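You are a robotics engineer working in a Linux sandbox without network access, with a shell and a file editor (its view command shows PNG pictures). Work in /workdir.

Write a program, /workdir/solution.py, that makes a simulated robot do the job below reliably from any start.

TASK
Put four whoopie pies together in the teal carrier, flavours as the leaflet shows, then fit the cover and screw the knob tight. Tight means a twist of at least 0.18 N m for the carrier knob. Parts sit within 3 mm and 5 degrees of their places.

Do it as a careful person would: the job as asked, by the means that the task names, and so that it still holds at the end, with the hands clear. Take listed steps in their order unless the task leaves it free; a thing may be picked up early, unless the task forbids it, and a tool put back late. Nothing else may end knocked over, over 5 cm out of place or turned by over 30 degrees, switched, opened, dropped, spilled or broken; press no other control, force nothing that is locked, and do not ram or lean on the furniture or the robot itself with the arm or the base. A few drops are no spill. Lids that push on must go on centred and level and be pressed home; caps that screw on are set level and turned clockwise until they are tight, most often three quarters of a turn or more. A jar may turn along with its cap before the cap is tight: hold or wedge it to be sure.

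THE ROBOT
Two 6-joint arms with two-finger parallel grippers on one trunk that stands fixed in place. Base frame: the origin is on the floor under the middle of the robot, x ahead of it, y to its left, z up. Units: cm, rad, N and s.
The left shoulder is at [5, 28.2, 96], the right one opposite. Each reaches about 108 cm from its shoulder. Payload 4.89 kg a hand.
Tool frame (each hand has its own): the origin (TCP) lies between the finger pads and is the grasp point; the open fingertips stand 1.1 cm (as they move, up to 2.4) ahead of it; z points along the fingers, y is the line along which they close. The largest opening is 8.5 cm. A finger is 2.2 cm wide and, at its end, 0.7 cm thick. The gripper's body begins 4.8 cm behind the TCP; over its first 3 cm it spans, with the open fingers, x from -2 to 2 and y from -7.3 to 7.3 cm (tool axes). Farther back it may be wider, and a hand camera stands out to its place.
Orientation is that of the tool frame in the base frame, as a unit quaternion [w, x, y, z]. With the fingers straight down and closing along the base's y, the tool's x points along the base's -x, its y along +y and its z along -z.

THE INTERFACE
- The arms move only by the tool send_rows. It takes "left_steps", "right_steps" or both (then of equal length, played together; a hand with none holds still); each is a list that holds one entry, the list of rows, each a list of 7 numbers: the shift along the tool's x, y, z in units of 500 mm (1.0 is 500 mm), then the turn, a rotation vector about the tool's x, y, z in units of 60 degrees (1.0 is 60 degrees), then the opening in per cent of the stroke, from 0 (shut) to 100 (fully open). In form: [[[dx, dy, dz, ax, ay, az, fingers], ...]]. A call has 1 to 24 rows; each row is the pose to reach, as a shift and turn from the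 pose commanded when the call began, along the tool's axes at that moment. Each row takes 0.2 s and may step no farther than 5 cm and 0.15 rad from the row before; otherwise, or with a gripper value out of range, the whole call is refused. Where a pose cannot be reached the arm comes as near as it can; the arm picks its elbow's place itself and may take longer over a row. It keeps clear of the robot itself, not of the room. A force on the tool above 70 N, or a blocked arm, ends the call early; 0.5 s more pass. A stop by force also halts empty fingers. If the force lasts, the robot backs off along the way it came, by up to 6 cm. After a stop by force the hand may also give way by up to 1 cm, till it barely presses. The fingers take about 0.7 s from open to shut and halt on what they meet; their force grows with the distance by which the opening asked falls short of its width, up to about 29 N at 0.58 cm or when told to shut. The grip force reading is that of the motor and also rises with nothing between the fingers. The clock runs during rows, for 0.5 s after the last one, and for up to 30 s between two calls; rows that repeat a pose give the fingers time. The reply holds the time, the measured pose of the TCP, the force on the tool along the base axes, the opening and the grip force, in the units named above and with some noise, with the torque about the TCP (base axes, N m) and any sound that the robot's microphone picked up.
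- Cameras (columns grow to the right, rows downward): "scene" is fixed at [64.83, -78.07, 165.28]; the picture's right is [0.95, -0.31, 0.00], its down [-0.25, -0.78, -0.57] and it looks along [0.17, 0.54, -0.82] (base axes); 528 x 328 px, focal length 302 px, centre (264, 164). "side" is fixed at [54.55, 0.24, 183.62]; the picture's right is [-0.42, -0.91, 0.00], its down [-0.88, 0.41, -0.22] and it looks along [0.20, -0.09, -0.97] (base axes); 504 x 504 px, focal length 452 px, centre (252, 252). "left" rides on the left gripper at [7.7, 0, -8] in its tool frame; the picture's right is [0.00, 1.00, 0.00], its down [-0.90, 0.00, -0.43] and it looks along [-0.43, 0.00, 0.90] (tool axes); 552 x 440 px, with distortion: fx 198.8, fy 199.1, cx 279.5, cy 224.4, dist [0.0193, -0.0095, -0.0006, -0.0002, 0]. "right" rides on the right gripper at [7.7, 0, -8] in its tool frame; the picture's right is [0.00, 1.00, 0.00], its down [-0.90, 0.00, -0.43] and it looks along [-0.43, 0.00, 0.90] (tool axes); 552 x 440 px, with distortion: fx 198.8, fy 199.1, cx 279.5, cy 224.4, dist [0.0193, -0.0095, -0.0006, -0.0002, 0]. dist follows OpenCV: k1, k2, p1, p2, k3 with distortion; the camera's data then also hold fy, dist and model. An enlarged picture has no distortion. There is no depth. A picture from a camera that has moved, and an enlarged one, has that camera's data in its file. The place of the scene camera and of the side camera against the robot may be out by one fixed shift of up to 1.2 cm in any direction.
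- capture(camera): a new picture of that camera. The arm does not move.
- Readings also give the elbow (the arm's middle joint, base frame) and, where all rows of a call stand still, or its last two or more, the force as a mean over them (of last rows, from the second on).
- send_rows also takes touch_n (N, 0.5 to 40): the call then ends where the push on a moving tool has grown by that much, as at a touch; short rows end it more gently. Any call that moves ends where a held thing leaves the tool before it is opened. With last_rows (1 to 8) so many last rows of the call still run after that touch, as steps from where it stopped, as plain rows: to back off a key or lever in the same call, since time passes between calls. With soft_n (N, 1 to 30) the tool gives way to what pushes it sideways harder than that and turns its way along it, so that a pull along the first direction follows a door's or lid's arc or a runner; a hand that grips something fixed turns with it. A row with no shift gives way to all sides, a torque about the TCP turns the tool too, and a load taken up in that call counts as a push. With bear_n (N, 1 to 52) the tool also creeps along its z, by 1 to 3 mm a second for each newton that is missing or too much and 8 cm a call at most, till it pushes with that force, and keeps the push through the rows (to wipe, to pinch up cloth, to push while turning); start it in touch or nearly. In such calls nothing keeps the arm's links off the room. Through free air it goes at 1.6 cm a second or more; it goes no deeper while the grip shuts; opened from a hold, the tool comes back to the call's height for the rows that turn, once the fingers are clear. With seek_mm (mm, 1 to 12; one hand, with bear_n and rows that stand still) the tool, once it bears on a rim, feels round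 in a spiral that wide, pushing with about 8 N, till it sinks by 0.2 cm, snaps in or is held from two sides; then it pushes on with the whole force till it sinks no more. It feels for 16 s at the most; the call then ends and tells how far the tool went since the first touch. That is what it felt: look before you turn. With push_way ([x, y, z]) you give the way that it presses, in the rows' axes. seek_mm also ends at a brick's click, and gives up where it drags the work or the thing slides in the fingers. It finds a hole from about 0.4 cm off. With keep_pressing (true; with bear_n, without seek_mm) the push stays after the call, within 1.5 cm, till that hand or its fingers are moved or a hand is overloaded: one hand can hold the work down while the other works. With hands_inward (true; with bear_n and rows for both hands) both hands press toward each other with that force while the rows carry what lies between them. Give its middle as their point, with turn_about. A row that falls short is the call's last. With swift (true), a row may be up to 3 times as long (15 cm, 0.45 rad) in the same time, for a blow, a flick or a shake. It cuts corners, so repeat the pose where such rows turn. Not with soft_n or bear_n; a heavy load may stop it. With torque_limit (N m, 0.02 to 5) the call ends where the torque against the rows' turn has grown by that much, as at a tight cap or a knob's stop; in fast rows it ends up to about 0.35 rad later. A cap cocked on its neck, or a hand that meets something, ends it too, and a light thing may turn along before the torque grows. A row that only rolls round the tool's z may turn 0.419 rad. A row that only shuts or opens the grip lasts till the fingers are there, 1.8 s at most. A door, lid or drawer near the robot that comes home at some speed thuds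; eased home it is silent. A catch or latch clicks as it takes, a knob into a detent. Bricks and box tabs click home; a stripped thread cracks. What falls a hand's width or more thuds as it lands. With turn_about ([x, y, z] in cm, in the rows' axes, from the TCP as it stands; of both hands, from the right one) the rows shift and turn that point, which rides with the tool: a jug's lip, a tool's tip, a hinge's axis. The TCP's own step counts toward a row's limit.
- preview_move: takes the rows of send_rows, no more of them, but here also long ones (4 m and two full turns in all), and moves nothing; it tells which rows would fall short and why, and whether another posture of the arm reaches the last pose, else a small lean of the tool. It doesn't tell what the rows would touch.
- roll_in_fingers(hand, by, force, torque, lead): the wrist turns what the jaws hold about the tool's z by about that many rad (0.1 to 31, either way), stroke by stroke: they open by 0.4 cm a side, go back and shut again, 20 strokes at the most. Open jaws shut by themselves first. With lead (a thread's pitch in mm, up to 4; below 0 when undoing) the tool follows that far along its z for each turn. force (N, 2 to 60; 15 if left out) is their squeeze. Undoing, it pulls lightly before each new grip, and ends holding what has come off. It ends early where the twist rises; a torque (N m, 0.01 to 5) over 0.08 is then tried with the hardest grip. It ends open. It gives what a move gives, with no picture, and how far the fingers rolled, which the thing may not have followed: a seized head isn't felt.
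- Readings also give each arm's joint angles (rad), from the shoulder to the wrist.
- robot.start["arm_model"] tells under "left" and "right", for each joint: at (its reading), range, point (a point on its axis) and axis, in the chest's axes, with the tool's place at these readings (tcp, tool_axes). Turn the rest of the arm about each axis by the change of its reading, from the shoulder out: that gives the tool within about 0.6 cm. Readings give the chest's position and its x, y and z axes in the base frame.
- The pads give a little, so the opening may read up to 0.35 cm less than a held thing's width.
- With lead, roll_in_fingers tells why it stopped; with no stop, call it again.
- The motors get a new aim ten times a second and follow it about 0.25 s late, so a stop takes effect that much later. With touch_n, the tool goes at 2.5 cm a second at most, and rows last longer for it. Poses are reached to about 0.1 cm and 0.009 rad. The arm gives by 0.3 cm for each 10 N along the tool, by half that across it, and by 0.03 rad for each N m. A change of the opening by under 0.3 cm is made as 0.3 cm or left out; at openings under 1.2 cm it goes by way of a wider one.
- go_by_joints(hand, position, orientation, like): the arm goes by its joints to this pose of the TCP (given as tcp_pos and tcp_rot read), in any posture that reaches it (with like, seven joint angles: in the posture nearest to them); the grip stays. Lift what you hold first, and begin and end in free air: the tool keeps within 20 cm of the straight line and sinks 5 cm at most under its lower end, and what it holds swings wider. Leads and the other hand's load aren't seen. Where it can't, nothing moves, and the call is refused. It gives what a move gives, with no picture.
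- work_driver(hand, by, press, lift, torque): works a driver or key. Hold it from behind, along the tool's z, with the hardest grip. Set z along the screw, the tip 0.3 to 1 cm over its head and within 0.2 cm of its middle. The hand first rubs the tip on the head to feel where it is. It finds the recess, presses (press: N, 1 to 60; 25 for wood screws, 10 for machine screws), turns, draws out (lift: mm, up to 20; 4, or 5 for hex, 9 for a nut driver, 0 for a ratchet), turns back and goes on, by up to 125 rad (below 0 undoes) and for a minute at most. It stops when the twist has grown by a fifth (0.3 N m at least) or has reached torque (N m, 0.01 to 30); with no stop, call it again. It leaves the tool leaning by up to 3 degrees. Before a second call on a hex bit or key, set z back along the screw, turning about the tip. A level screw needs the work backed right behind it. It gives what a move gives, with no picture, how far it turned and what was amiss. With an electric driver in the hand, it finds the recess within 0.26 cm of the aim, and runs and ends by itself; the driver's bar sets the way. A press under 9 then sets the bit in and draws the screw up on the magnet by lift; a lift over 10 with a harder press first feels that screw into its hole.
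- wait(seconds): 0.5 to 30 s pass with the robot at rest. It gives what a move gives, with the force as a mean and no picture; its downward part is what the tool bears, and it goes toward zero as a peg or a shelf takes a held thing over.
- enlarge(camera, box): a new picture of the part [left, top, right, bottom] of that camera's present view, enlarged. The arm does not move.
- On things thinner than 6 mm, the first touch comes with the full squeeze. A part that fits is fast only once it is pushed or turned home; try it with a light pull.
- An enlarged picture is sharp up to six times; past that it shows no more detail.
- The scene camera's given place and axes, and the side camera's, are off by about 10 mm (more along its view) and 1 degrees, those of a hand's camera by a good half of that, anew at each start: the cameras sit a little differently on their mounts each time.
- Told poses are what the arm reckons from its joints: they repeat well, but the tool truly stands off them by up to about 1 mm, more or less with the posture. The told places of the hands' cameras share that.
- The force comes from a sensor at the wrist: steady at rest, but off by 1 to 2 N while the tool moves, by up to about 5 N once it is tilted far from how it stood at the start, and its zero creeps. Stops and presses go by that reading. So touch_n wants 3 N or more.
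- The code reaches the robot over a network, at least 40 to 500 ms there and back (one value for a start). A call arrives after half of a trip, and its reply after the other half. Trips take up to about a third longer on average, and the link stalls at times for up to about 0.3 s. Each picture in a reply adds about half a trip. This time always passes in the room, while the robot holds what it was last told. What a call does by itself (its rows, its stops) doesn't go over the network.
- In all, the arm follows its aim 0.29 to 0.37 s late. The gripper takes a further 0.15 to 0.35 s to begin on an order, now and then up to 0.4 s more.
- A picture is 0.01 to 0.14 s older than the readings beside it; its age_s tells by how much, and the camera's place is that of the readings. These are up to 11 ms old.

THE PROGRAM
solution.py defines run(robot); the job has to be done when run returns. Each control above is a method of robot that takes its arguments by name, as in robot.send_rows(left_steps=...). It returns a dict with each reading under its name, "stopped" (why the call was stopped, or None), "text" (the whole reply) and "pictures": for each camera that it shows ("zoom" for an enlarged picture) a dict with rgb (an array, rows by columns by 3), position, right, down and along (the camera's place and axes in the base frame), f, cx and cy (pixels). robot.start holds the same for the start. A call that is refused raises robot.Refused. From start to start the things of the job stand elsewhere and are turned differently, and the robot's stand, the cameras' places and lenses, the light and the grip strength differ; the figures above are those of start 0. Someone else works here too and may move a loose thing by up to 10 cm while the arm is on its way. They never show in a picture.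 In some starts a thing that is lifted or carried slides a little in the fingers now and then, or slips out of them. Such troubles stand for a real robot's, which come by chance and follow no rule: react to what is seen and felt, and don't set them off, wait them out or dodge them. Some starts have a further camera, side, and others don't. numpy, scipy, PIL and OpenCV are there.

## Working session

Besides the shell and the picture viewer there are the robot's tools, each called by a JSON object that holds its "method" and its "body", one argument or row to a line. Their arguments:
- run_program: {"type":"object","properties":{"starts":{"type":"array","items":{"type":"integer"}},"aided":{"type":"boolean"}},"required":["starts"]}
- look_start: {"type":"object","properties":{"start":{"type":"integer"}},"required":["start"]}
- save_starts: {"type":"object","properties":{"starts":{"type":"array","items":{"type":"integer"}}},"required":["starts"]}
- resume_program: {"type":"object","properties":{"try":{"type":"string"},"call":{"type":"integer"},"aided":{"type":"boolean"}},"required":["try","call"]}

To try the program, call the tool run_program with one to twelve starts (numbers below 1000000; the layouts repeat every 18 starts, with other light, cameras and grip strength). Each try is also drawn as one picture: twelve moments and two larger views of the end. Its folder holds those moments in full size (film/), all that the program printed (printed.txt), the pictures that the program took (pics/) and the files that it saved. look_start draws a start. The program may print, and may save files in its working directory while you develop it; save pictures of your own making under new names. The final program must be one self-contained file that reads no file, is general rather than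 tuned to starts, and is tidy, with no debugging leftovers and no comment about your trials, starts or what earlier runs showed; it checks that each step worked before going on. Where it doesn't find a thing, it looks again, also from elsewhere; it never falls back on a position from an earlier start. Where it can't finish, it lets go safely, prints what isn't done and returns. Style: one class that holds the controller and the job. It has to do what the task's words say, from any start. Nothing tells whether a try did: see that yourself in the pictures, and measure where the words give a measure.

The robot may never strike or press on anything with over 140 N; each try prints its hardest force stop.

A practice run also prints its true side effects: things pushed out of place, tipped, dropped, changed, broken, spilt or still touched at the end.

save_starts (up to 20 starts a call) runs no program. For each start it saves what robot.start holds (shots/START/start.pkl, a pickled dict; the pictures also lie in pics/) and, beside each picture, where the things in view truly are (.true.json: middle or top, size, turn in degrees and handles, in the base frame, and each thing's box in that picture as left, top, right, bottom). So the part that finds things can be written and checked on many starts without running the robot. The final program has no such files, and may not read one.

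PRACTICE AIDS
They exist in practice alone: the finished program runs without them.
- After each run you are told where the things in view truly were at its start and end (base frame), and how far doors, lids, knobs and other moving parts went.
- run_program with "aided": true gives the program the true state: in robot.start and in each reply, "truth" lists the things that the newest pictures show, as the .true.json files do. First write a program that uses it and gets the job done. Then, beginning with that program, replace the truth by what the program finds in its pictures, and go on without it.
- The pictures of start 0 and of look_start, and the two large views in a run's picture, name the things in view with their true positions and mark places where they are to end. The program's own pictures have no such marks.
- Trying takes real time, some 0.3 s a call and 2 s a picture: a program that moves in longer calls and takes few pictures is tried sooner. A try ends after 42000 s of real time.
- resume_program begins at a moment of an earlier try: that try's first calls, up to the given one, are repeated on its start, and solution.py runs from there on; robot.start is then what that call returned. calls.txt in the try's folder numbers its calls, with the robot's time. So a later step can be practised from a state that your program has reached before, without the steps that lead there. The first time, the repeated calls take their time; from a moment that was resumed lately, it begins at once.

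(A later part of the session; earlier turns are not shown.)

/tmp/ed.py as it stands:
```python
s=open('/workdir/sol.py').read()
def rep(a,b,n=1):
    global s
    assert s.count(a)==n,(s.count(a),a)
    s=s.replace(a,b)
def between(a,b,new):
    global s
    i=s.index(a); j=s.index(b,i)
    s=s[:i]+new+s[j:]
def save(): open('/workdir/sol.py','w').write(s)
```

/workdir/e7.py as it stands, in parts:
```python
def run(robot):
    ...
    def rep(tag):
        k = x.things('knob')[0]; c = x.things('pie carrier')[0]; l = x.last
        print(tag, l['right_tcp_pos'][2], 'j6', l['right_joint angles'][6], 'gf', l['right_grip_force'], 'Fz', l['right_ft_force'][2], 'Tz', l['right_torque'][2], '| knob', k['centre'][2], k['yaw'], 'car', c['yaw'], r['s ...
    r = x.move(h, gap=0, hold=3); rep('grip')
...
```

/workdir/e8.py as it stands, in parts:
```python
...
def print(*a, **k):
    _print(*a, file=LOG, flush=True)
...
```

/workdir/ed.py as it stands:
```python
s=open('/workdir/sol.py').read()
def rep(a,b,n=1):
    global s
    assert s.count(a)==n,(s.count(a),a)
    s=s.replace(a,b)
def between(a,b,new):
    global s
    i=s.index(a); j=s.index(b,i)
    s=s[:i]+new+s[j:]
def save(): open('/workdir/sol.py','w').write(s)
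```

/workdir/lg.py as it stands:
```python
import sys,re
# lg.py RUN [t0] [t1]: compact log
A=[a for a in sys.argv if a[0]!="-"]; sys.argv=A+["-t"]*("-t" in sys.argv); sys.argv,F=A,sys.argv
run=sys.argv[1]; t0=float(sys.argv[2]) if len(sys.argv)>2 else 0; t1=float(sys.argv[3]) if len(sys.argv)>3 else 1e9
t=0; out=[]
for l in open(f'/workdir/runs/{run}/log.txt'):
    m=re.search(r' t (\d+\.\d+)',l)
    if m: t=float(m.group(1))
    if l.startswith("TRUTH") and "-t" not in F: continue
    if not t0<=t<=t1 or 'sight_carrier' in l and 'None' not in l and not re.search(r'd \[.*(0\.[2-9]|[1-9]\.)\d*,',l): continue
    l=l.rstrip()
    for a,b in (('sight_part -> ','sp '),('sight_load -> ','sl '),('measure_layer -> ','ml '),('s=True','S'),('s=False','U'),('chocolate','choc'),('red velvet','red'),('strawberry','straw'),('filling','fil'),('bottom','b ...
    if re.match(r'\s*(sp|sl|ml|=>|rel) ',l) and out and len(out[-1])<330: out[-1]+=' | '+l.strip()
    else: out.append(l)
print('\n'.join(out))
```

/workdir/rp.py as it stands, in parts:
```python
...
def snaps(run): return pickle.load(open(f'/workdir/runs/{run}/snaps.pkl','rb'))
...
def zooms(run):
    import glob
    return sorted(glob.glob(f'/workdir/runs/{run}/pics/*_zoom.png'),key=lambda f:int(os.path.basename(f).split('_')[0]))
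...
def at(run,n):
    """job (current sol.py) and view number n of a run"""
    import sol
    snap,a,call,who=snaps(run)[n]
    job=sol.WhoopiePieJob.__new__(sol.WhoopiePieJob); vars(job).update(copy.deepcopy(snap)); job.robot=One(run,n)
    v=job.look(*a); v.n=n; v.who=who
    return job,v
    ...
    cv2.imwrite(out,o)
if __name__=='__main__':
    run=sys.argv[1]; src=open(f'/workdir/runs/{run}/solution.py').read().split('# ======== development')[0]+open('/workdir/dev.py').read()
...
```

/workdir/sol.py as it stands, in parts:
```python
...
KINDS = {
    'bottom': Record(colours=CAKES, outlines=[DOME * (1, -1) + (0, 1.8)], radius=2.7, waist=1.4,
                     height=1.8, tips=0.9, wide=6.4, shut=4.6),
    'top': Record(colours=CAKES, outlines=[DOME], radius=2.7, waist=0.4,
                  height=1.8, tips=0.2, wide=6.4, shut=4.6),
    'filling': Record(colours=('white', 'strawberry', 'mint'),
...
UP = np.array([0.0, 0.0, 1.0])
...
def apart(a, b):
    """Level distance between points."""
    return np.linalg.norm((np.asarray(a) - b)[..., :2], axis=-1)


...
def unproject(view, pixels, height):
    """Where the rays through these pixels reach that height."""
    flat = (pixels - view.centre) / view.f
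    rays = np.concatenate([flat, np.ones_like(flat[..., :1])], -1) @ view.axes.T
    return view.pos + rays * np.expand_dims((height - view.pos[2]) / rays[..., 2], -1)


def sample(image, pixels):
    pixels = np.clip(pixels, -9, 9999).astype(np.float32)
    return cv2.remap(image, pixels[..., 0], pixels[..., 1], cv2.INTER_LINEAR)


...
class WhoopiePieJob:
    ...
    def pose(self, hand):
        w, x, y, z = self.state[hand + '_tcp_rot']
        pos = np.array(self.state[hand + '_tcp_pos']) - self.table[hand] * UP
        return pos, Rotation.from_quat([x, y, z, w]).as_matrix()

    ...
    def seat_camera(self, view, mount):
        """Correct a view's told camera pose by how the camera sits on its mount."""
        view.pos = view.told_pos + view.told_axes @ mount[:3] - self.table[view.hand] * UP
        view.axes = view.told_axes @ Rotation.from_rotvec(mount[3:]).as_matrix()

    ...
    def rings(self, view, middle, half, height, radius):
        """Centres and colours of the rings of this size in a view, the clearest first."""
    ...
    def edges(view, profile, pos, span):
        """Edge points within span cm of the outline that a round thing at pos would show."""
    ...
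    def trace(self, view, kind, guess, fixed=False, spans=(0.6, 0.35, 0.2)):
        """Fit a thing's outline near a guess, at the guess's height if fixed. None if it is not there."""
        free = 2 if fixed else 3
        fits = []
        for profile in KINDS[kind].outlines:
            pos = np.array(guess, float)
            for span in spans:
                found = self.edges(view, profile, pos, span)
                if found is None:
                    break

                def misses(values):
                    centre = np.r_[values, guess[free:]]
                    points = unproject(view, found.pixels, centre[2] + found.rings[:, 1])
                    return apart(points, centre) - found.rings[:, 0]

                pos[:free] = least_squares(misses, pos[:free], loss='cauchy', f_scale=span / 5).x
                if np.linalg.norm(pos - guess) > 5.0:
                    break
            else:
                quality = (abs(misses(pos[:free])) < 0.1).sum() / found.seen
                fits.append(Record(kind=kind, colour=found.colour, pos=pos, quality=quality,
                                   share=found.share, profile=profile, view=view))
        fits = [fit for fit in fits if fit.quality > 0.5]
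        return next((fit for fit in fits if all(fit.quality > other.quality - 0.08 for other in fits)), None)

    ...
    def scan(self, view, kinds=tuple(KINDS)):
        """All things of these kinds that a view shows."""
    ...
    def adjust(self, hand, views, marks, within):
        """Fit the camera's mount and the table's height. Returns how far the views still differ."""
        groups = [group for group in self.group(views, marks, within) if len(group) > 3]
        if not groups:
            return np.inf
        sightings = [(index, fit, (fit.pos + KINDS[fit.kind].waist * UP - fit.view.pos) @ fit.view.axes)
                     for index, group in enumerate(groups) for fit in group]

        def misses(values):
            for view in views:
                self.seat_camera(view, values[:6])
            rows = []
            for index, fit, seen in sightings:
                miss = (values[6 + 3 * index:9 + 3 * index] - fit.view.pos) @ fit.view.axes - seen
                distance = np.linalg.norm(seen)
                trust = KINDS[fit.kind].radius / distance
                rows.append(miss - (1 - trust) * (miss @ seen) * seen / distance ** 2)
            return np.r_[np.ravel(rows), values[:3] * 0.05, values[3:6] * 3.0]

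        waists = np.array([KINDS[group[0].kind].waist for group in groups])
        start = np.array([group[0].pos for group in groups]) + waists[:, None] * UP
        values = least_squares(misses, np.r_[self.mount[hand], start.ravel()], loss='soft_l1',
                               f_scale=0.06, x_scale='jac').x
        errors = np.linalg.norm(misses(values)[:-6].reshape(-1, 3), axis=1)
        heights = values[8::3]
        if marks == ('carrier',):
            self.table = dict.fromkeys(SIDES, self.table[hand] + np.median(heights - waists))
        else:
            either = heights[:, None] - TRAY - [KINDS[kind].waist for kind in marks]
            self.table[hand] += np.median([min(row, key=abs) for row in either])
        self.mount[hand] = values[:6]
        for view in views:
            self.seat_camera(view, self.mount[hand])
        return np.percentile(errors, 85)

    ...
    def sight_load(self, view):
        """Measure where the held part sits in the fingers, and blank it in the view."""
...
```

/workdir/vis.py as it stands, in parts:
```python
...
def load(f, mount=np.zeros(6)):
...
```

```bash
cd /workdir && grep TRUTH runs/014_start15/log.txt; head -12 runs/014_start15/log.txt | cut -c1-200; python lg.py 014_start15 0 246| cut -c1-330 | sed -n 22,60p; grep -n "sight_carrier" runs/014_start15/log.txt | sed -n 14,40p | cut -c1-200
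```

```text
TRUTH carrier [87.8, -13.3, 78.8] 0.00 mine [87.75, -13.37, 0.0] -0.21
TRUTH marshmallow fi well 0 [-19.56, -21.66] foot 74.40 tilt 0
TRUTH mint filling well 0 [-19.76, -13.76] foot 74.40 tilt 0
TRUTH chocolate cake well 3 [-2.96, 23.86] foot 74.40 tilt 0
TRUTH red velvet cak well 1 [-2.84, 24.86] foot 74.40 tilt 0
TRUTH chocolate cake well 3 [-12.46, 31.36] foot 74.40 tilt 0
TRUTH vanilla cake c well 1 [-1.84, 16.36] foot 74.40 tilt 0
TRUTH carrier knob well 1 [-3.94, 33.46] foot 74.40 tilt 0
TRUTH chocolate cake well 2 [-0.24, 0.04] foot 75.40 tilt 180
TRUTH red velvet cak well 0 [-0.16, 0.04] foot 75.40 tilt 180
TRUTH chocolate cake well 3 [-0.06, -0.04] foot 75.40 tilt 180
TRUTH vanilla cake c well 1 [-0.14, 0.26] foot 75.40 tilt 180
TRUTH marshmallow fi well 0 [-0.26, 0.14] foot 77.20 tilt 0
TRUTH strawberry fil well 1 [-0.44, -0.04] foot 77.20 tilt 0
TRUTH carrier cover well 0 [-5.66, -29.66] foot 74.40 tilt 0
get_bearings t 0.00
 adjust -> = 0.04 [0.49, 0.54, -0.69] [0.05, 0.51, 0.18] 74.09
 adjust -> = 0.05 [0.51, 0.49, -0.73] [-0.11, 0.41, 0.06] 74.11
 find_wells -> = None -0.21
 adjust -> = 0.04 [0.26, -0.48, -1.19] [-0.04, 0.33, -0.1] 74.08
 adjust -> = 0.04 [0.24, -0.49, -1.17] [-0.04, 0.37, -0.06] 74.08
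get_bearings -> = None <white s=False filling [80.58, -31.04, 0.4]>
   <teal s=False cover [77.88, -47.29, 0.4]>
   <strawberry s=False filling [72.01, -31.15, 0.4]>
   <vanilla s=False top [90.31, 7.34, 0.4]>
   <chocolate s=False top [71.16, 22.39, 0.4]>
   <red velvet s=False bottom [73.15, 5.29, 0.4]>
add_layer 1 t 149.60
 pick R <vanilla U bot [72.22,13.74,0.4]> bot 8 t 149.60 | sp R <vanilla S bot [72.19,13.72,0.4]> bot 13 = v30 | sp R <vanilla S bot [72.36,13.75,0.4]> bot 5 = v31 | => True [0.23,-0.0,3.17] 4.76 4.20 yaw-0 lean8 | sl v32 [0.2,-0.0,3.18] 4.73 3.60 | sl v33 [0.23,0.0,3.18] 4.73 3.50 | rel <bot vanilla [92.06,-9.03,1.46] S>
 inspect [1] t 187.80 | ml v34 1 = [-0.18,0.07] | ml v35 1 = [-0.23,0.11] | ml v36 1 = [-0.19,-0.01] | => True
add_layer 2 t 195.90
 pick R <choc U bot [81.75,6.16,0.4]> bot 4 t 195.90 | sp R <choc S bot [81.75,6.2,0.4]> bot 13 = v37 | sp R <choc S bot [81.89,6.22,0.4]> bot 5 = v38 | => True [0.06,0.0,3.15] 4.73 3.70 yaw-0 lean3 | sl v39 [0.0,-0.0,3.15] 4.73 2.90
      ~ move R [91.76,-17.65,5.54] None True calls 3 off [-0.03,-0.01,0.01] yaw-5 lean4 lower | sl v40 [0.02,0.0,3.15] 4.73 3.30 | rel <bot choc [92.07,-17.58,1.46] S>
 inspect [2] t 236.70 | ml v41 2 = [-0.13,0.03] | => True
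add_layer 3 t 236.70
 find_relay_spot -> <choc U bot [79.73,23.33,0.4]> bot = [73.45,5.65,0.4]
 pick L <choc U bot [79.73,23.33,0.4]> bot 0 t 245.90 | sp L <choc S bot [79.69,23.41,0.4]> bot 13 = v43 | sp L <choc S bot [79.67,23.39,0.4]> bot 5 = v44 | => True [-0.07,-0.0,3.11] 4.76 3.60 yaw0 lean-0
85:  sight_carrier -> view49 = <carrier teal [87.82, -13.38, 0.02] q=1.00 s=0.81> d [-0.1, 0.02, 0.02]
89: sight_carrier -> view50 = <carrier teal [87.75, -13.41, 0.1] q=1.00 s=1.00> d [-0.07, -0.02, 0.1]
94: sight_carrier -> view51 = <carrier teal [87.8, -13.45, 0.11] q=1.00 s=1.00> d [0.05, -0.04, 0.11]
96: sight_carrier -> view52 = <carrier teal [87.78, -13.32, 0.13] q=1.00 s=1.00> d [-0.02, 0.13, 0.13]
105: sight_carrier -> view55 = <carrier teal [87.86, -13.33, -0.0] q=1.00 s=0.65> d [0.09, -0.02, -0.0]
107: sight_carrier -> view56 = <carrier teal [87.93, -13.27, -0.03] q=0.92 s=0.66> d [0.07, 0.06, -0.03]
110:  sight_carrier -> view57 = <carrier teal [87.85, -13.34, 0.02] q=0.99 s=0.80> d [-0.08, -0.07, 0.02]
119: sight_carrier -> view60 = <carrier teal [87.75, -13.36, 0.19] q=0.95 s=0.73> d [-0.1, -0.02, 0.19]
121: sight_carrier -> view61 = <carrier teal [87.8, -13.33, 0.21] q=0.74 s=0.56> d [0.06, 0.03, 0.21]
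124:  sight_carrier -> view62 = <carrier teal [87.76, -13.39, 0.16] q=0.91 s=0.83> d [-0.04, -0.05, 0.16]
126:  sight_carrier -> view63 = <carrier teal [87.8, -13.48, 0.13] q=0.97 s=1.00> d [0.04, -0.1, 0.13]
128:  sight_carrier -> view64 = <carrier teal [87.8, -13.34, 0.15] q=0.99 s=1.00> d [-0.0, 0.15, 0.15]
130:  sight_carrier -> view65 = <carrier teal [87.76, -13.43, 0.12] q=0.97 s=1.00> d [-0.04, -0.1, 0.12]
139: sight_carrier -> view68 = <carrier teal [87.75, -13.37, 0.22] q=0.95 s=0.72> d [-0.0, 0.06, 0.22]
141: sight_carrier -> view69 = <carrier teal [87.79, -13.36, 0.19] q=0.76 s=0.55> d [0.04, 0.01, 0.19]
144:  sight_carrier -> view70 = <carrier teal [87.75, -13.35, 0.18] q=0.91 s=0.83> d [-0.04, 0.01, 0.18]
146:  sight_carrier -> view71 = <carrier teal [87.79, -13.47, 0.13] q=0.96 s=1.00> d [0.04, -0.11, 0.13]
148:  sight_carrier -> view72 = <carrier teal [87.76, -13.33, 0.12] q=0.99 s=1.00> d [-0.02, 0.13, 0.12]
150:  sight_carrier -> view73 = <carrier teal [87.75, -13.43, 0.11] q=0.96 s=1.00> d [-0.01, -0.1, 0.11]
159: sight_carrier -> view76 = <carrier teal [87.75, -13.37, 0.19] q=0.96 s=0.72> d [-0.01, 0.06, 0.19]
161: sight_carrier -> view77 = <carrier teal [87.79, -13.37, 0.19] q=0.75 s=0.56> d [0.04, -0.0, 0.19]
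164:  sight_carrier -> view78 = <carrier teal [87.76, -13.36, 0.18] q=0.92 s=0.84> d [-0.03, 0.01, 0.18]
166:  sight_carrier -> view79 = <carrier teal [87.8, -13.45, 0.12] q=0.96 s=1.00> d [0.04, -0.09, 0.12]
168:  sight_carrier -> view80 = <carrier teal [87.79, -13.32, 0.12] q=0.99 s=1.00> d [-0.01, 0.13, 0.12]
170:  sight_carrier -> view81 = <carrier teal [87.76, -13.43, 0.13] q=0.97 s=1.00> d [-0.03, -0.11, 0.13]
179: sight_carrier -> view84 = <carrier teal [87.74, -13.37, 0.21] q=0.96 s=0.72> d [-0.03, 0.05, 0.21]
181: sight_carrier -> view85 = <carrier teal [87.77, -13.36, 0.2] q=0.75 s=0.55> d [0.03, 0.02, 0.2]
```

```bash
cd /workdir && python lg.py 014_start14 600 | cut -c1-330 | head -70; grep TRUTH runs/014_start14/log.txt
```

```text
add_layer 0 t 604.50
 find_relay_spot -> <red U top [84.67,17.36,0.4]> top = [66.46,12.35,0.4]
 pick L <red U top [84.67,17.36,0.4]> top 0 t 612.80 | sp L <red S top [84.66,17.36,0.4]> top 13 = v111 | sp L <red S top [84.69,17.37,0.4]> top 5 = v112 | => True [0.01,0.0,2.44] 4.80 3.90 yaw-0 lean-0
 put_down [66.46,12.35,0.4] t 630 | rel <top red [66.48,12.41,0.44] S>
 recover t 643.90
 pick R <top red [66.48,12.41,0.44] S> top 0 t 643.90 | sp R <top red [66.45,12.44,0.4] S> top 13 = v113 | sp R <top red [66.57,12.5,0.4] S> top 5 = v114 | => True [0.01,-0.0,2.44] 4.80 4.60 yaw-5 lean-0 | sl v115 [0.02,0.0,2.44] 4.77 4 | sl v116 [-0.01,0.0,2.44] 4.77 3.20 | rel <top red [73.16,-18.74,4.57] S>
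 inspect [0] t 684.30 | ml v117 0 = [-0.01,0.21] | ml v118 0 = [-0.21,0.22] | ml v119 0 = [-0.11,0.05] | => True
add_layer 1 t 691.60
 pick R <vanilla U top [83.05,8.87,0.4]> top 8 t 691.60 | sp R <vanilla S top [83.09,8.92,0.4]> top 13 = v120 | sp R <vanilla S top [83.17,9.03,0.4]> top 5 = v121 | => True [0.07,-0.0,2.48] 4.77 2.90 yaw5 lean8 | sl v122 [0.07,0.0,2.48] 4.77 2.70 | sl v123 [0.05,0.0,2.49] 4.77 2.90 | rel <top vanilla [81.12,-10.03,4.5] S>
 inspect [1] t 727.20 | ml v124 1 = [-0.26,0.09] | ml v125 1 = [-0.36,0.15] | ml v126 1 = [-0.24,0.0] | ml v127 1 = [-0.31,0.13] | => False
add_layer 1 t 738
 pick R <top vanilla [80.94,-10.03,4.5] U> top 0 t 738 | sp R <top vanilla [80.97,-9.97,4.5] S> top 13 = v128 | sp R <top vanilla [81.05,-9.92,4.5] S> top 5 = v129 | => True [-0.01,0.0,2.35] 4.80 3.40 yaw5 lean0
      ! call 425 t 756.10 stopped in row 3 (R hand): the held thing L the tool; the commanded pose is now the  [81.12,-10.05,86.98] gap 4.77 2.70 F [-0.20,0,-0.30] T [-0.01,-0.05,0] | sl v130 [0.01,0.0,2.35] 4.77 2.70 | sl v131 [0.04,0.0,2.35] 4.77 2.50 | rel <top vanilla [81.2,-9.96,4.61] S>
 inspect [1] t 768.50 | ml v132 1 = [-0.06,0.17] | ml v133 1 = [-0.14,0.23] | ml v134 1 = [-0.03,0.09] | => True
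add_layer 2 t 775.80
 pick R <choc U top [76.2,19.04,0.4]> top 8 t 775.80 | sp R <choc S top [76.19,19.0,0.4]> top 13 = v135 | sp R <choc S top [76.28,19.07,0.4]> top 5 = v136 | => True [0.16,0.0,2.51] 4.80 5.30 yaw10 lean8
      ! call 449 t 798.80 stopped in row 12 (R hand): the held thing L the tool; the commanded pose is now th  [81.24,-18.53,87.20] gap 4.67 2.90 F [0.60,0.10,-0.60] T [-0.05,0.07,0] | sl v137 [0.23,0.0,2.5] 4.67 3.50 | sl v138 [0.23,0.0,2.5] 4.67 3.70
 sight_carrier -> v138 = None
 refind_carrier t 808.30
  find_wells -> = None 2.04 | sl v142 [0.19,0.0,2.51] 4.67 3.70 | sl v143 [0.26,0.0,2.5] 4.67 3.20
 sight_carrier -> v143 = None
 refind_carrier t 827.20
  find_wells -> = None 2.03 | sl v147 [0.23,0.0,2.5] 4.67 3 | sl v148 [0.22,0.0,2.5] 4.67 4.30
 sight_carrier -> v148 = None
 refind_carrier t 846
  find_wells -> = None 2.02
 recover t 854.80
  put_down [76.28,19.07,0.4] t 854.80 | rel <top choc [76.25,19.14,0.51] S>
 inspect t 872.20 | ml v152 0 = [-0.11,0.19] | ml v152 1 = [-0.07,0.19] | ml v152 2 = [-0.04,0.13] | ml v152 3 = [-0.03,0.2] | ml v153 0 = [-0.2,0.21] | ml v153 1 = [-0.16,0.24] | ml v153 3 = [-0.1,0.18] | ml v154 0 = [-0.1,0.03] | ml v154 1 = [-0.04,0.1] | => True
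add_layer 2 t 883.80
 pick R <top choc [76.25,19.14,0.51] S> top 8 t 883.80 | sp R <top choc [76.13,19.41,0.4] S> top 13 = v155 | sp R <top choc [76.1,19.52,0.4] S> top 5 = v156 | => True [0.09,0.0,2.46] 4.80 3.40 yaw40 lean8 | sl v157 [0.0,0.0,2.47] 4.77 3 | sl v158 [-0.03,0.0,2.48] 4.77 2.90
 sight_carrier -> v158 = None
 refind_carrier t 914
      ! call 522 t 921.90 stopped in row 12 (R hand): the held thing L the tool; the commanded pose is now th  [78.48,-15.61,92.01] gap 4.77 2.80 F [0.70,0.20,0] T [-0.03,0.08,0]
  find_wells -> = None 1.97 | sl v162 [0.07,0.0,2.46] 4.77 3.40 | sl v163 [0.02,0.0,2.47] 4.77 2.50
 sight_carrier -> v163 = None
 refind_carrier t 933.50
  find_wells -> = None 2 | sl v167 [0.03,0.0,2.47] 4.77 2.90 | sl v168 [0.08,0.0,2.46] 4.77 2.80
 sight_carrier -> v168 = None
 refind_carrier t 952.30
  find_wells -> = None 2
 recover t 961.10
  put_down [76.1,19.52,0.4] t 961.10
      ! call 554 t 974.40 stopped in row 7 (R hand): the force on the tool changed by as much as was asked; the   [75.88,19.42,77.18] gap 4.77 3.10 F [0.30,-0.40,0.20] T [0.05,0.04,0.03]
      ~ move R [75.87,19.44,2.88] None False calls 1 off [0.01,-0.02,0.2] yaw20 lean8 lower | rel <top choc [76.12,19.51,0.63] S>
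 inspect t 978.50 | ml v172 0 = [-0.11,0.19] | ml v172 1 = [-0.07,0.19] | ml v172 2 = [-0.04,0.13] | ml v172 3 = [-0.04,0.2] | ml v173 0 = [-0.2,0.21] | ml v173 1 = [-0.16,0.24] | ml v173 3 = [-0.11,0.17] | ml v174 0 = [-0.1,0.04] | ml v174 1 = [-0.04,0.1] | => True
add_layer 2 t 988.70
 pick R <top choc [76.12,19.51,0.63] S> top 8 t 988.70 | sp R <top choc [76.0,19.54,0.4] S> top 13 = v175 | sp R <top choc [76.12,19.63,0.4] S> top 5 = v176 | => True [0.16,0.0,2.43] 4.80 3.90 yaw15 lean8 | sl v177 [0.11,0.0,2.44] 4.80 3.90 | sl v178 [0.12,0.0,2.44] 4.80 2.70
 sight_carrier -> v178 = None
 refind_carrier t 1021.50
  find_wells -> = None 2 | sl v182 [0.04,0.0,2.45] 4.80 3.10 | sl v183 [0.08,0.0,2.44] 4.80 3.60
 sight_carrier -> v183 = None
 refind_carrier t 1042.90
  find_wells -> = None 1.97 | sl v187 [0.05,0.0,2.45] 4.80 3 | sl v188 [0.06,0.0,2.45] 4.80 3.60
 sight_carrier -> v188 = None
 refind_carrier t 1061.70
Traceback (most recent call last):
  File "solution.py",line 1188,in run
    try: job.run()
         ~~~~~~~^^
  File "solution.py",line 1086,in run
    self.build_pies()
    ~~~~~~~~~~~~~~~^^
  File "solution.py",line 1024,in build_pies
    self.add_layer(index)
    ~~~~~~~~~~~~~~^^^^^^^
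  File "solution.py",line 1137,in g
    try: r = f(s,*a,**k)
             ~^^^^^^^^^^^^
  File "solution.py",line 1009,in add_layer
TRUTH carrier [77.2, -14.5, 78.8] 3.00 mine [77.14, -14.53, 0.0] 1.97
TRUTH chocolate cake well 3 [-3.44, 39.49] foot 74.40 tilt 0
TRUTH carrier knob well 1 [4.99, 35.84] foot 74.40 tilt 0
TRUTH chocolate cake well 2 [-0.06, 0.01] foot 75.40 tilt 180
TRUTH red velvet cak well 0 [-0.09, 0.16] foot 75.40 tilt 180
TRUTH chocolate cake well 3 [0.06, 0.19] foot 75.40 tilt 180
TRUTH vanilla cake c well 1 [-0.01, 0.14] foot 75.40 tilt 180
TRUTH marshmallow fi well 3 [-0.04, 0.19] foot 77.20 tilt 0
TRUTH marshmallow fi well 0 [-0.09, 0.16] foot 77.20 tilt 0
TRUTH mint filling well 2 [-0.16, 0.01] foot 77.20 tilt 0
TRUTH strawberry fil well 1 [-0.11, 0.14] foot 77.20 tilt 0
TRUTH carrier cover well 2 [-2.36, -29.49] foot 74.40 tilt 0
TRUTH red velvet cak well 0 [-0.29, 0.26] foot 78.50 tilt 0
TRUTH vanilla cake c well 1 [-0.11, 0.04] foot 78.50 tilt 0
TRUTH chocolate cake well 4 [1.2, -1.5] foot 89.50 tilt 1
```

```bash
cd /workdir && cat > ba.py <<'EOF'
import sys,pickle,numpy as np
from rp import *
import sol
from scipy.optimize import least_squares
from scipy.spatial.transform import Rotation as R
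def collect(run):
    f=f'/workdir/runs/{run}/rim.pkl'
    if os.path.exists(f): return pickle.load(open(f,'rb'))
    out=[]; S=snaps(run)
    first=next(S[n][0] for n in sorted(S) if S[n][0]['carrier'] is not None)
    for n in sorted(S):
        if n>=min(len(zooms(run)),130): break
        try: job,v=at(run,n)
        except BaseException as e: continue
        if v.hand!='right': continue
        if job.carrier is None:
            job.carrier=first['carrier']; job.mount=first['mount']; job.table=first['table']; job.seat_camera(v,job.mount['right'])
        if job.held: job.sight_load(v)
        fit=job.trace(v,'carrier',job.carrier)
        if not fit or fit.quality<.85 or fit.share<.5: continue
        e=job.edges(v,fit.profile,fit.pos,.2)
        out.append(dict(n=n,who=v.who,uv=(e.pixels-v.centre)/v.f,rings=e.rings,pos=v.told_pos,axes=v.told_axes,fit=fit.pos+[0,0,job.table['right']],mount=job.mount['right'],pose=job.pose('right'),lens=job.lens['right'],share=fit.share,q=job.state['right_joint angles']))
    pickle.dump(out,open(f,'wb')); return out
if __name__=='__main__':
    from multiprocessing import Pool
    runs=sys.argv[1:]
    for r,o in zip(runs,Pool(6).map(collect,runs)): print(r,len(o))
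EOF
nproc; time python ba.py 014_start15 014_start14 014_start9 014_start3 014_start2 014_start10; cat runs/014_start15/pics/$(ls runs/014_start15/pics | grep zoom.json | sed -n 40p); cat runs/014_start15/pics/000_right.json
```

```text
2
014_start15 77
014_start14 61
014_start9 34
014_start3 36
014_start2 26
014_start10 62
{"position": [83.46, -17.03, 87.15], "right": [0.0843, 0.9964, 0.005], "down": [0.8632, -0.0755, 0.4992], "along": [0.4979, -0.0377, -0.8665], "f": 264.9, "cx": 171.1, "cy": 316.8, "age_s": 0.113}{"position": [50.43, -22.15, 110.04], "right": [0.0007, 1.0, -0.0007], "down": [0.9026, -0.0003, 0.4304], "along": [0.4304, -0.0009, -0.9026], "f": 198.8, "cx": 279.5, "cy": 224.4, "fy": 199.1, "dist": [0.0193, -0.0095, -0.0006, -0.0002, 0], "model": "radial", "age_s": 0.117}
real	0m12.634s
user	0m22.522s
sys	0m1.074s
```

```bash
cd /workdir && cat > ba2.py <<'EOF'
import sys,pickle,numpy as np
from ba import *
np.set_printoptions(precision=3,suppress=True,linewidth=200)
def solve(D,free,verbose=False):
    # clusters
    C=[];idx=[]
    for d in D:
        j=next((j for j,c in enumerate(C) if np.linalg.norm(c-d['fit'][:2])<.6),None)
        if j is None: C.append(d['fit'][:2]); j=len(C)-1
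        idx.append(j)
    names=['tx','ty','tz','rx','ry','rz','f','cx','cy','k1','asp','rad','z']
    x0=np.r_[D[-1]['mount'],0,0,0,0,0,0,D[-1]['fit'][2],np.ravel(C)]
    mask=np.array([n in free or i<6 or n=='z' for i,n in enumerate(names)]+[True]*(2*len(C)))
    def pts(x,d,z):
        uv=d['uv']+x[7:9]; uv=uv*(1+x[6]+x[9]*(uv**2).sum(1,keepdims=True))*[1,1+x[10]]
        pos=d['pos']+d['axes']@x[:3]; ax=d['axes']@R.from_rotvec(x[3:6]).as_matrix()
        ray=np.c_[uv,np.ones(len(uv))]@ax.T
        return pos+ray*((z+d['rings'][:,1]-pos[2])/ray[:,2])[:,None]
    def res(y):
        x=x0.copy(); x[mask]=y
        return np.concatenate([np.linalg.norm(pts(x,d,x[12])[:,:2]-x[13+2*j:15+2*j],axis=1)-10.5-x[11] for d,j in zip(D,idx)])
    s=least_squares(res,x0[mask],loss='cauchy',f_scale=.04,x_scale='jac'); x=x0.copy(); x[mask]=s.x
    E=[]
    for d,j in zip(D,idx):
        g=least_squares(lambda p:np.linalg.norm(pts(x,d,p[2])[:,:2]-p[:2],axis=1)-10.5-x[11],np.r_[x[13+2*j:15+2*j],x[12]],loss='cauchy',f_scale=.04)
        E.append(g.x-np.r_[x[13+2*j:15+2*j],x[12]])
        if verbose: print(d['n'],d['who'][:8],d['pose'][0].round(0),'lean %.0f yaw %.0f'%(np.degrees(np.arcsin(-d['pose'][1][2,0])),np.degrees(np.arctan2(-d['pose'][1][0,1],d['pose'][1][1,1]))),'sh %.2f'%d['share'],E[-1],'rms %.3f'%np.median(abs(g.fun)))
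    print(' '.join(free).ljust(22),'cost %.1f'%s.cost,'t',x[:3],'r',np.degrees(x[3:6]),'lens',x[6:12],'z %.2f'%x[12],'sd',np.std(E,0))
    return x
if __name__=='__main__':
  for run in sys.argv[1:]:
    D=collect(run); U=[]
    for d in D:
        if not any(np.linalg.norm(d['pos']-u['pos'])<1 and np.abs(d['axes']-u['axes']).max()<.05 for u in U): U.append(d)
    print(run,len(U))
    for free in ([],['f'],['k1'],['f','k1'],['f','cx','cy','k1','asp']): solve(U,free,verbose=len(sys.argv)==2 and len(free) in(0,))
EOF
python ba2.py 014_start15; python ba2.py 014_start14 014_start9 014_start3 014_start10 014_start2
```

```text
014_start15 19
10 calibrat [ 82. -14.  15.] lean 0 yaw 75 sh 0.88 [-0.001  0.005 -0.01 ] rms 0.007
11 calibrat [ 77. -18.  15.] lean 24 yaw 40 sh 0.82 [ 0.123  0.073 -0.056] rms 0.019
12 calibrat [ 82. -16.  15.] lean -18 yaw -0 sh 0.50 [ 0.012 -0.023  0.011] rms 0.007
13 calibrat [ 82. -14.  15.] lean -0 yaw -0 sh 0.64 [0.01  0.005 0.026] rms 0.011
14 calibrat [ 77. -11.  15.] lean 24 yaw -40 sh 0.91 [ 0.066 -0.036 -0.038] rms 0.022
15 calibrat [ 82. -14.  15.] lean 1 yaw -75 sh 0.92 [-0.015  0.022  0.03 ] rms 0.007
27 line_up [ 84. -18.  14.] lean -0 yaw -0 sh 0.64 [ 0.022  0.02  -0.01 ] rms 0.008
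28 line_up [ 83. -18.   6.] lean -0 yaw -0 sh 0.65 [0.016 0.007 0.023] rms 0.013
32 line_up [92. -9. 14.] lean 8 yaw 5 sh 0.72 [-0.024 -0.    -0.02 ] rms 0.008
35 view_car [ 89. -12.  20.] lean -0 yaw 60 sh 1.00 [ 0.001 -0.008  0.   ] rms 0.008
36 view_car [ 89. -15.  20.] lean -0 yaw -60 sh 1.00 [-0.007 -0.014  0.015] rms 0.006
39 line_up [ 92. -18.  14.] lean 4 yaw -5 sh 0.83 [-0.018 -0.029 -0.003] rms 0.007
47 line_up [84. -9. 14.] lean 0 yaw 0 sh 0.63 [ 0.015  0.004 -0.021] rms 0.010
48 line_up [84. -9.  6.] lean 0 yaw 0 sh 0.65 [0.005 0.014 0.022] rms 0.020
50 view_car [ 89. -14.  20.] lean -0 yaw 0 sh 1.00 [-0.008 -0.014 -0.004] rms 0.007
56 line_up [ 83. -18.   7.] lean 0 yaw -0 sh 0.66 [ 0.008  0.021 -0.017] rms 0.014
60 line_up [92. -9. 13.] lean 8 yaw 10 sh 0.73 [-0.01   0.016 -0.021] rms 0.008
65 view_car [ 89. -13.  20.] lean 0 yaw 30 sh 1.00 [-0.007 -0.005  0.005] rms 0.010
66 sight_pa [91. -9. 13.] lean 8 yaw 15 sh 0.82 [-0.01   0.004 -0.008] rms 0.009
                       cost 0.7 t [ 0.394  0.116 -0.583] r [-0.734  0.614  0.1  ] lens [0. 0. 0. 0. 0. 0.] z 74.03 sd [0.033 0.023 0.022]
f                      cost 0.7 t [ 0.394  0.117 -0.577] r [-0.735  0.614  0.099] lens [0. 0. 0. 0. 0. 0.] z 74.03 sd [0.032 0.023 0.022]
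k1                     cost 0.7 t [ 0.392  0.125 -0.601] r [-0.721  0.617  0.097] lens [ 0.     0.     0.    -0.001  0.     0.   ] z 74.04 sd [0.031 0.023 0.022]
f k1                   cost 0.7 t [ 0.391  0.128 -0.62 ] r [-0.713  0.619  0.098] lens [-0.001  0.     0.    -0.002  0.     0.   ] z 74.03 sd [0.031 0.023 0.022]
f cx cy k1 asp         cost 0.6 t [ 0.377  0.111 -0.633] r [-0.703  0.529  0.088] lens [-0.001  0.002  0.001 -0.002 -0.001  0.   ] z 74.04 sd [0.029 0.022 0.02 ]
014_start14 20
                       cost 0.8 t [-0.327 -0.325 -0.558] r [-0.7    0.245 -0.025] lens [0. 0. 0. 0. 0. 0.] z 74.06 sd [0.023 0.021 0.026]
f                      cost 0.8 t [-0.326 -0.322 -0.572] r [-0.695  0.242 -0.022] lens [-0.001  0.     0.     0.     0.     0.   ] z 74.06 sd [0.023 0.021 0.024]
k1                     cost 0.8 t [-0.328 -0.322 -0.563] r [-0.693  0.247 -0.028] lens [ 0.     0.     0.    -0.001  0.     0.   ] z 74.06 sd [0.022 0.021 0.026]
f k1                   cost 0.8 t [-0.327 -0.312 -0.598] r [-0.67   0.245 -0.028] lens [-0.001  0.     0.    -0.001  0.     0.   ] z 74.05 sd [0.022 0.021 0.022]
f cx cy k1 asp         cost 0.7 t [-0.328 -0.331 -0.551] r [-0.779  0.195 -0.034] lens [ 0.     0.001 -0.002  0.    -0.001  0.   ] z 74.04 sd [0.023 0.021 0.022]
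014_start9 16
                       cost 0.5 t [ 0.467 -0.303  0.279] r [ 0.233  0.191 -0.411] lens [0. 0. 0. 0. 0. 0.] z 74.03 sd [0.019 0.017 0.021]
f                      cost 0.5 t [ 0.467 -0.301  0.303] r [ 0.239  0.189 -0.41 ] lens [0.001 0.    0.    0.    0.    0.   ] z 74.03 sd [0.018 0.016 0.021]
k1                     cost 0.5 t [ 0.465 -0.292  0.265] r [ 0.258  0.192 -0.411] lens [ 0.     0.     0.    -0.002  0.     0.   ] z 74.03 sd [0.017 0.016 0.021]
f k1                   cost 0.5 t [ 0.465 -0.293  0.269] r [ 0.257  0.192 -0.411] lens [ 0.     0.     0.    -0.002  0.     0.   ] z 74.03 sd [0.017 0.016 0.021]
f cx cy k1 asp         cost 0.5 t [ 0.464 -0.305  0.26 ] r [ 0.302  0.116 -0.423] lens [ 0.     0.002  0.001 -0.002 -0.001  0.   ] z 74.04 sd [0.017 0.014 0.015]
014_start3 19
                       cost 0.6 t [-0.048 -0.035 -0.311] r [ 0.465 -0.92   0.231] lens [0. 0. 0. 0. 0. 0.] z 74.05 sd [0.011 0.016 0.019]
f                      cost 0.6 t [-0.049 -0.033 -0.323] r [ 0.47  -0.918  0.234] lens [-0.001  0.     0.     0.     0.     0.   ] z 74.05 sd [0.011 0.016 0.019]
k1                     cost 0.6 t [-0.048 -0.034 -0.314] r [ 0.468 -0.919  0.23 ] lens [ 0.  0.  0. -0.  0.  0.] z 74.05 sd [0.01  0.016 0.019]
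f k1                   cost 0.6 t [-0.053 -0.019 -0.364] r [ 0.494 -0.908  0.232] lens [-0.002  0.     0.    -0.002  0.     0.   ] z 74.05 sd [0.01  0.016 0.018]
f cx cy k1 asp         cost 0.6 t [-0.056 -0.054 -0.326] r [ 0.483 -0.988  0.219] lens [ 0.     0.002  0.001  0.    -0.001  0.   ] z 74.06 sd [0.012 0.015 0.016]
014_start10 28
                       cost 1.1 t [ 0.129  0.324 -0.907] r [-0.07   0.173 -0.608] lens [0. 0. 0. 0. 0. 0.] z 74.07 sd [0.015 0.018 0.022]
f                      cost 1.1 t [ 0.129  0.329 -0.919] r [-0.061  0.173 -0.608] lens [-0.001  0.     0.     0.     0.     0.   ] z 74.07 sd [0.015 0.018 0.022]
k1                     cost 1.1 t [ 0.129  0.331 -0.924] r [-0.058  0.173 -0.608] lens [ 0.     0.     0.    -0.001  0.     0.   ] z 74.07 sd [0.014 0.017 0.021]
f k1                   cost 1.1 t [ 0.128  0.351 -0.973] r [-0.019  0.176 -0.608] lens [-0.002  0.     0.    -0.003  0.     0.   ] z 74.07 sd [0.014 0.017 0.02 ]
f cx cy k1 asp         cost 1.1 t [ 0.131  0.343 -0.957] r [-0.046  0.122 -0.619] lens [-0.001  0.001 -0.    -0.002 -0.001  0.   ] z 74.07 sd [0.014 0.017 0.019]
014_start2 16
                       cost 0.5 t [0.311 0.478 0.812] r [-0.293  0.458  0.01 ] lens [0. 0. 0. 0. 0. 0.] z 74.08 sd [0.016 0.011 0.029]
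f                      cost 0.5 t [0.315 0.476 0.788] r [-0.299  0.45   0.009] lens [-0.001  0.     0.     0.     0.     0.   ] z 74.08 sd [0.016 0.011 0.029]
k1                     cost 0.5 t [0.311 0.477 0.814] r [-0.295  0.459  0.01 ] lens [0. 0. 0. 0. 0. 0.] z 74.08 sd [0.016 0.011 0.029]
f k1                   cost 0.5 t [0.321 0.48  0.76 ] r [-0.291  0.438  0.009] lens [-0.002  0.     0.    -0.001  0.     0.   ] z 74.08 sd [0.015 0.011 0.029]
f cx cy k1 asp         cost 0.5 t [0.324 0.464 0.737] r [-0.189  0.346  0.009] lens [-0.002  0.002  0.003 -0.001 -0.002  0.   ] z 74.09 sd [0.016 0.01  0.023]
```

```bash
cd /workdir && cat > /tmp/p1.py <<'EOF'
exec(open('/workdir/ed.py').read())
rep("""                fits.append(Record(kind=kind, colour=found.colour, pos=pos, quality=quality,
                                   share=found.share, profile=profile, view=view))""",
"""                fits.append(Record(kind=kind, colour=found.colour, pos=pos, quality=quality,
                                   share=found.share, edge=found, view=view))""")
between("        sightings = [(index, fit, (fit.pos + KINDS","        heights = values[8::3]",'''        waists = np.array([KINDS[group[0].kind].waist for group in groups])
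        values = np.r_[self.mount[hand], np.ravel([group[0].pos for group in groups] + waists[:, None] * UP)]

        def misses(values):
            for view in views:
                self.seat_camera(view, values[:6])
            rows = [outline_misses(fit.view, fit.edge, point - KINDS[fit.kind].waist * UP)
                    for group, point in zip(groups, values[6:].reshape(-1, 3)) for fit in group]
            return np.concatenate(rows + [values[:3] * 0.05, values[3:6] * 3.0])

        values = least_squares(misses, values, loss='soft_l1', f_scale=within / 50, x_scale='jac').x
        errors = abs(misses(values))
''')
rep("return np.percentile(errors, 85)","return np.percentile(errors, 75)")
between("                def misses(values):\n                    centre = np.r_[values, guess[free:]]","                pos[:free] = least","""                def misses(values):
                    return outline_misses(view, found, np.r_[values, guess[free:]])

""")
rep("def sample(image, pixels):",'''def outline_misses(view, edge, pos):
    """How far each edge point lies outside the outline of a round thing at pos."""
    return apart(unproject(view, edge.pixels, pos[2] + edge.rings[:, 1]), pos) - edge.rings[:, 0]


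def sample(image, pixels):''')
save()
EOF
cp sol.py sol_v2.py; python /tmp/p1.py; cat > cal.py <<'EOF'
import sys,time
from ba2 import *
def cal(run,hand,drop=()):
    S=snaps(run); ns=[n for n in sorted(S) if n<25 and S[n][3] in('overview','calibrate') and S[n][1][0]==hand and (hand not in S[n][0]['calibrated'])]
    job,_=at(run,ns[-1]); V=[]
    for n in ns:
        j,v=at(run,n)
        if v.who=='overview': v.half=38.
        V.append(v)
    V=[v for i,v in enumerate(V) if i not in drop]
    for v in V: job.seat_camera(v,job.mount[hand])
    marks=('carrier',) if hand=='right' else ('bottom','top'); t=time.time()
    e=[job.adjust(hand,V,marks,w) for w in (3.5,1.5)]
    print(run,hand,len(V),np.round(e,3),job.mount[hand][:3],np.degrees(job.mount[hand][3:]),'z %.2f'%job.table[hand],'%.1fs'%(time.time()-t))
    return job
def score(run,job):
    D=collect(run); m=job.mount['right']; E=[]
    for d in D:
        if d['who']!='line_up': continue
        pos=d['pos']+d['axes']@m[:3]; ax=d['axes']@R.from_rotvec(m[3:]).as_matrix(); ray=np.c_[d['uv'],np.ones(len(d['uv']))]@ax.T
        g=least_squares(lambda p:np.linalg.norm((pos+ray*((p[2]+d['rings'][:,1]-pos[2])/ray[:,2])[:,None])[:,:2]-p[:2],axis=1)-10.5,d['fit'],loss='cauchy',f_scale=.04).x
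        E.append(g[2]-job.table['right'])
    print('      line_up z: mean %.3f sd %.3f max %.3f'%(np.mean(E),np.std(E),np.max(np.abs(E))))
if __name__=='__main__':
  for run in sys.argv[1:]:
    score(run,cal(run,'right')); score(run,cal(run,'right',(4,7))); cal(run,'left')
EOF
python cal.py 014_start15 014_start14 014_start9 014_start3 014_start10 014_start2; grep -h adjust runs/014_start{15,14,9,3,10,2}/log.txt | awk 'NR%2==0'
```

```text
014_start15 right 15 [0.032 0.034] [ 0.414  0.039 -0.669] [-0.96   0.584  0.089] z 74.15 2.2s
      line_up z: mean -0.048 sd 0.032 max 0.082
014_start15 right 13 [0.033 0.035] [ 0.437  0.041 -0.669] [-0.956  0.544  0.084] z 74.15 1.8s
      line_up z: mean -0.049 sd 0.030 max 0.079
014_start15 left 9 [0.032 0.029] [ 0.247 -0.488 -1.173] [-0.041  0.359 -0.091] z 74.07 7.2s
014_start14 right 15 [0.035 0.034] [-0.321 -0.326 -0.555] [-0.703  0.262 -0.035] z 74.07 2.2s
      line_up z: mean -0.020 sd 0.016 max 0.053
014_start14 right 13 [0.034 0.032] [-0.329 -0.33  -0.564] [-0.721  0.278 -0.036] z 74.07 1.8s
      line_up z: mean -0.014 sd 0.017 max 0.048
014_start14 left 9 [0.027 0.027] [-0.174  0.165  0.236] [-0.38   0.391 -0.307] z 74.05 7.0s
014_start9 right 9 [0.019 0.02 ] [ 0.426 -0.344  0.26 ] [ 0.156  0.28  -0.423] z 74.04 0.9s
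      line_up z: mean 0.002 sd 0.031 max 0.072
014_start9 right 7 [0.014 0.014] [ 0.429 -0.337  0.269] [ 0.172  0.269 -0.393] z 74.04 0.8s
      line_up z: mean -0.008 sd 0.031 max 0.062
014_start9 left 9 [0.028 0.029] [ 0.218 -0.268 -0.276] [-0.674 -0.038 -0.056] z 74.08 7.1s
014_start3 right 9 [0.024 0.023] [-0.038 -0.042 -0.319] [ 0.432 -0.919  0.131] z 74.06 1.0s
      line_up z: mean -0.008 sd 0.015 max 0.031
014_start3 right 7 [0.019 0.017] [-0.054 -0.038 -0.307] [ 0.448 -0.903  0.197] z 74.06 0.8s
      line_up z: mean -0.015 sd 0.017 max 0.044
014_start3 left 9 [0.026 0.026] [0.722 0.205 0.234] [-0.079  0.308  0.343] z 73.97 7.3s
014_start10 right 15 [0.034 0.034] [ 0.093  0.28  -0.944] [-0.16   0.249 -0.737] z 74.08 2.2s
      line_up z: mean 0.018 sd 0.020 max 0.050
014_start10 right 13 [0.034 0.034] [ 0.095  0.281 -0.944] [-0.156  0.248 -0.746] z 74.08 1.7s
      line_up z: mean 0.018 sd 0.019 max 0.050
014_start10 left 9 [0.029 0.028] [-0.232  0.138 -0.931] [ 0.104 -0.046  0.185] z 74.06 7.2s
014_start2 right 9 [0.028 0.028] [0.289 0.461 0.809] [-0.333  0.496  0.108] z 74.08 1.1s
      line_up z: mean -0.000 sd 0.042 max 0.076
014_start2 right 7 [0.02  0.019] [0.293 0.487 0.729] [-0.344  0.507  0.035] z 74.19 0.8s
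      line_up z: mean -0.019 sd 0.040 max 0.065
014_start2 left 9 [0.035 0.031] [0.325 0.309 0.671] [-0.223  0.406 -0.123] z 74.06 7.7s
 adjust -> = 0.05 [0.51, 0.49, -0.73] [-0.11, 0.41, 0.06] 74.11
 adjust -> = 0.04 [0.24, -0.49, -1.17] [-0.04, 0.37, -0.06] 74.08
 adjust -> = 0.14 [-0.03, -0.09, -0.59] [-0.3, -0.3, -0.09] 74.10
 adjust -> = 0.03 [-0.16, 0.16, 0.24] [-0.4, 0.37, -0.31] 74.05
 adjust -> = 0.02 [0.42, -0.34, 0.25] [0.16, 0.29, -0.38] 74.05
 adjust -> = 0.04 [0.24, -0.28, -0.27] [-0.69, -0.08, -0.08] 74.09
 adjust -> = 0.02 [-0.06, -0.05, -0.32] [0.43, -0.88, 0.2] 74.06
 adjust -> = 0.03 [0.72, 0.2, 0.24] [-0.09, 0.31, 0.36] 73.98
 adjust -> = 0.13 [0.3, 0.39, -0.93] [0.04, -0.13, -0.81] 74.10
 adjust -> = 0.05 [-0.24, 0.13, -0.93] [0.09, -0.03, 0.21] 74.05
 adjust -> = 0.03 [0.29, 0.47, 0.8] [-0.33, 0.5, 0.13] 74.09
 adjust -> = 0.03 [0.33, 0.31, 0.68] [-0.22, 0.4, -0.13] 74.08
```

```bash
cd /workdir && cat > /tmp/q.py <<'EOF'
from rp import *
import sol
for run in ('014_start15','014_start14','014_start10'):
    S=snaps(run); print(run)
    for n in range(1,17):
        j,v=at(run,n); j.table={'left':74.05,'right':74.05}; j.mount=S[30][0]['mount']; j.seat_camera(v,j.mount[v.hand]); v.half=38. if v.who=='overview' else v.half
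        F=j.scan(v,('carrier',))
        print(n,v.who,S[n][0]['state']['time_s'],j.pose(v.hand)[0].round(0),round(S[n][0]['table']['right'],1),[(f.pos.round(2).tolist(),round(f.quality,2),round(f.share,2)) for f in F])
EOF
PYTHONPATH=. python /tmp/q.py
```

```text
Traceback (most recent call last):
  File "/tmp/q.py", line 1, in <module>
    from rp import *
  File "/workdir/rp.py", line 2, in <module>
    import pickle, cv2, numpy as np, os, sys, copy, functools, importlib
ModuleNotFoundError: No module named 'cv2'
```

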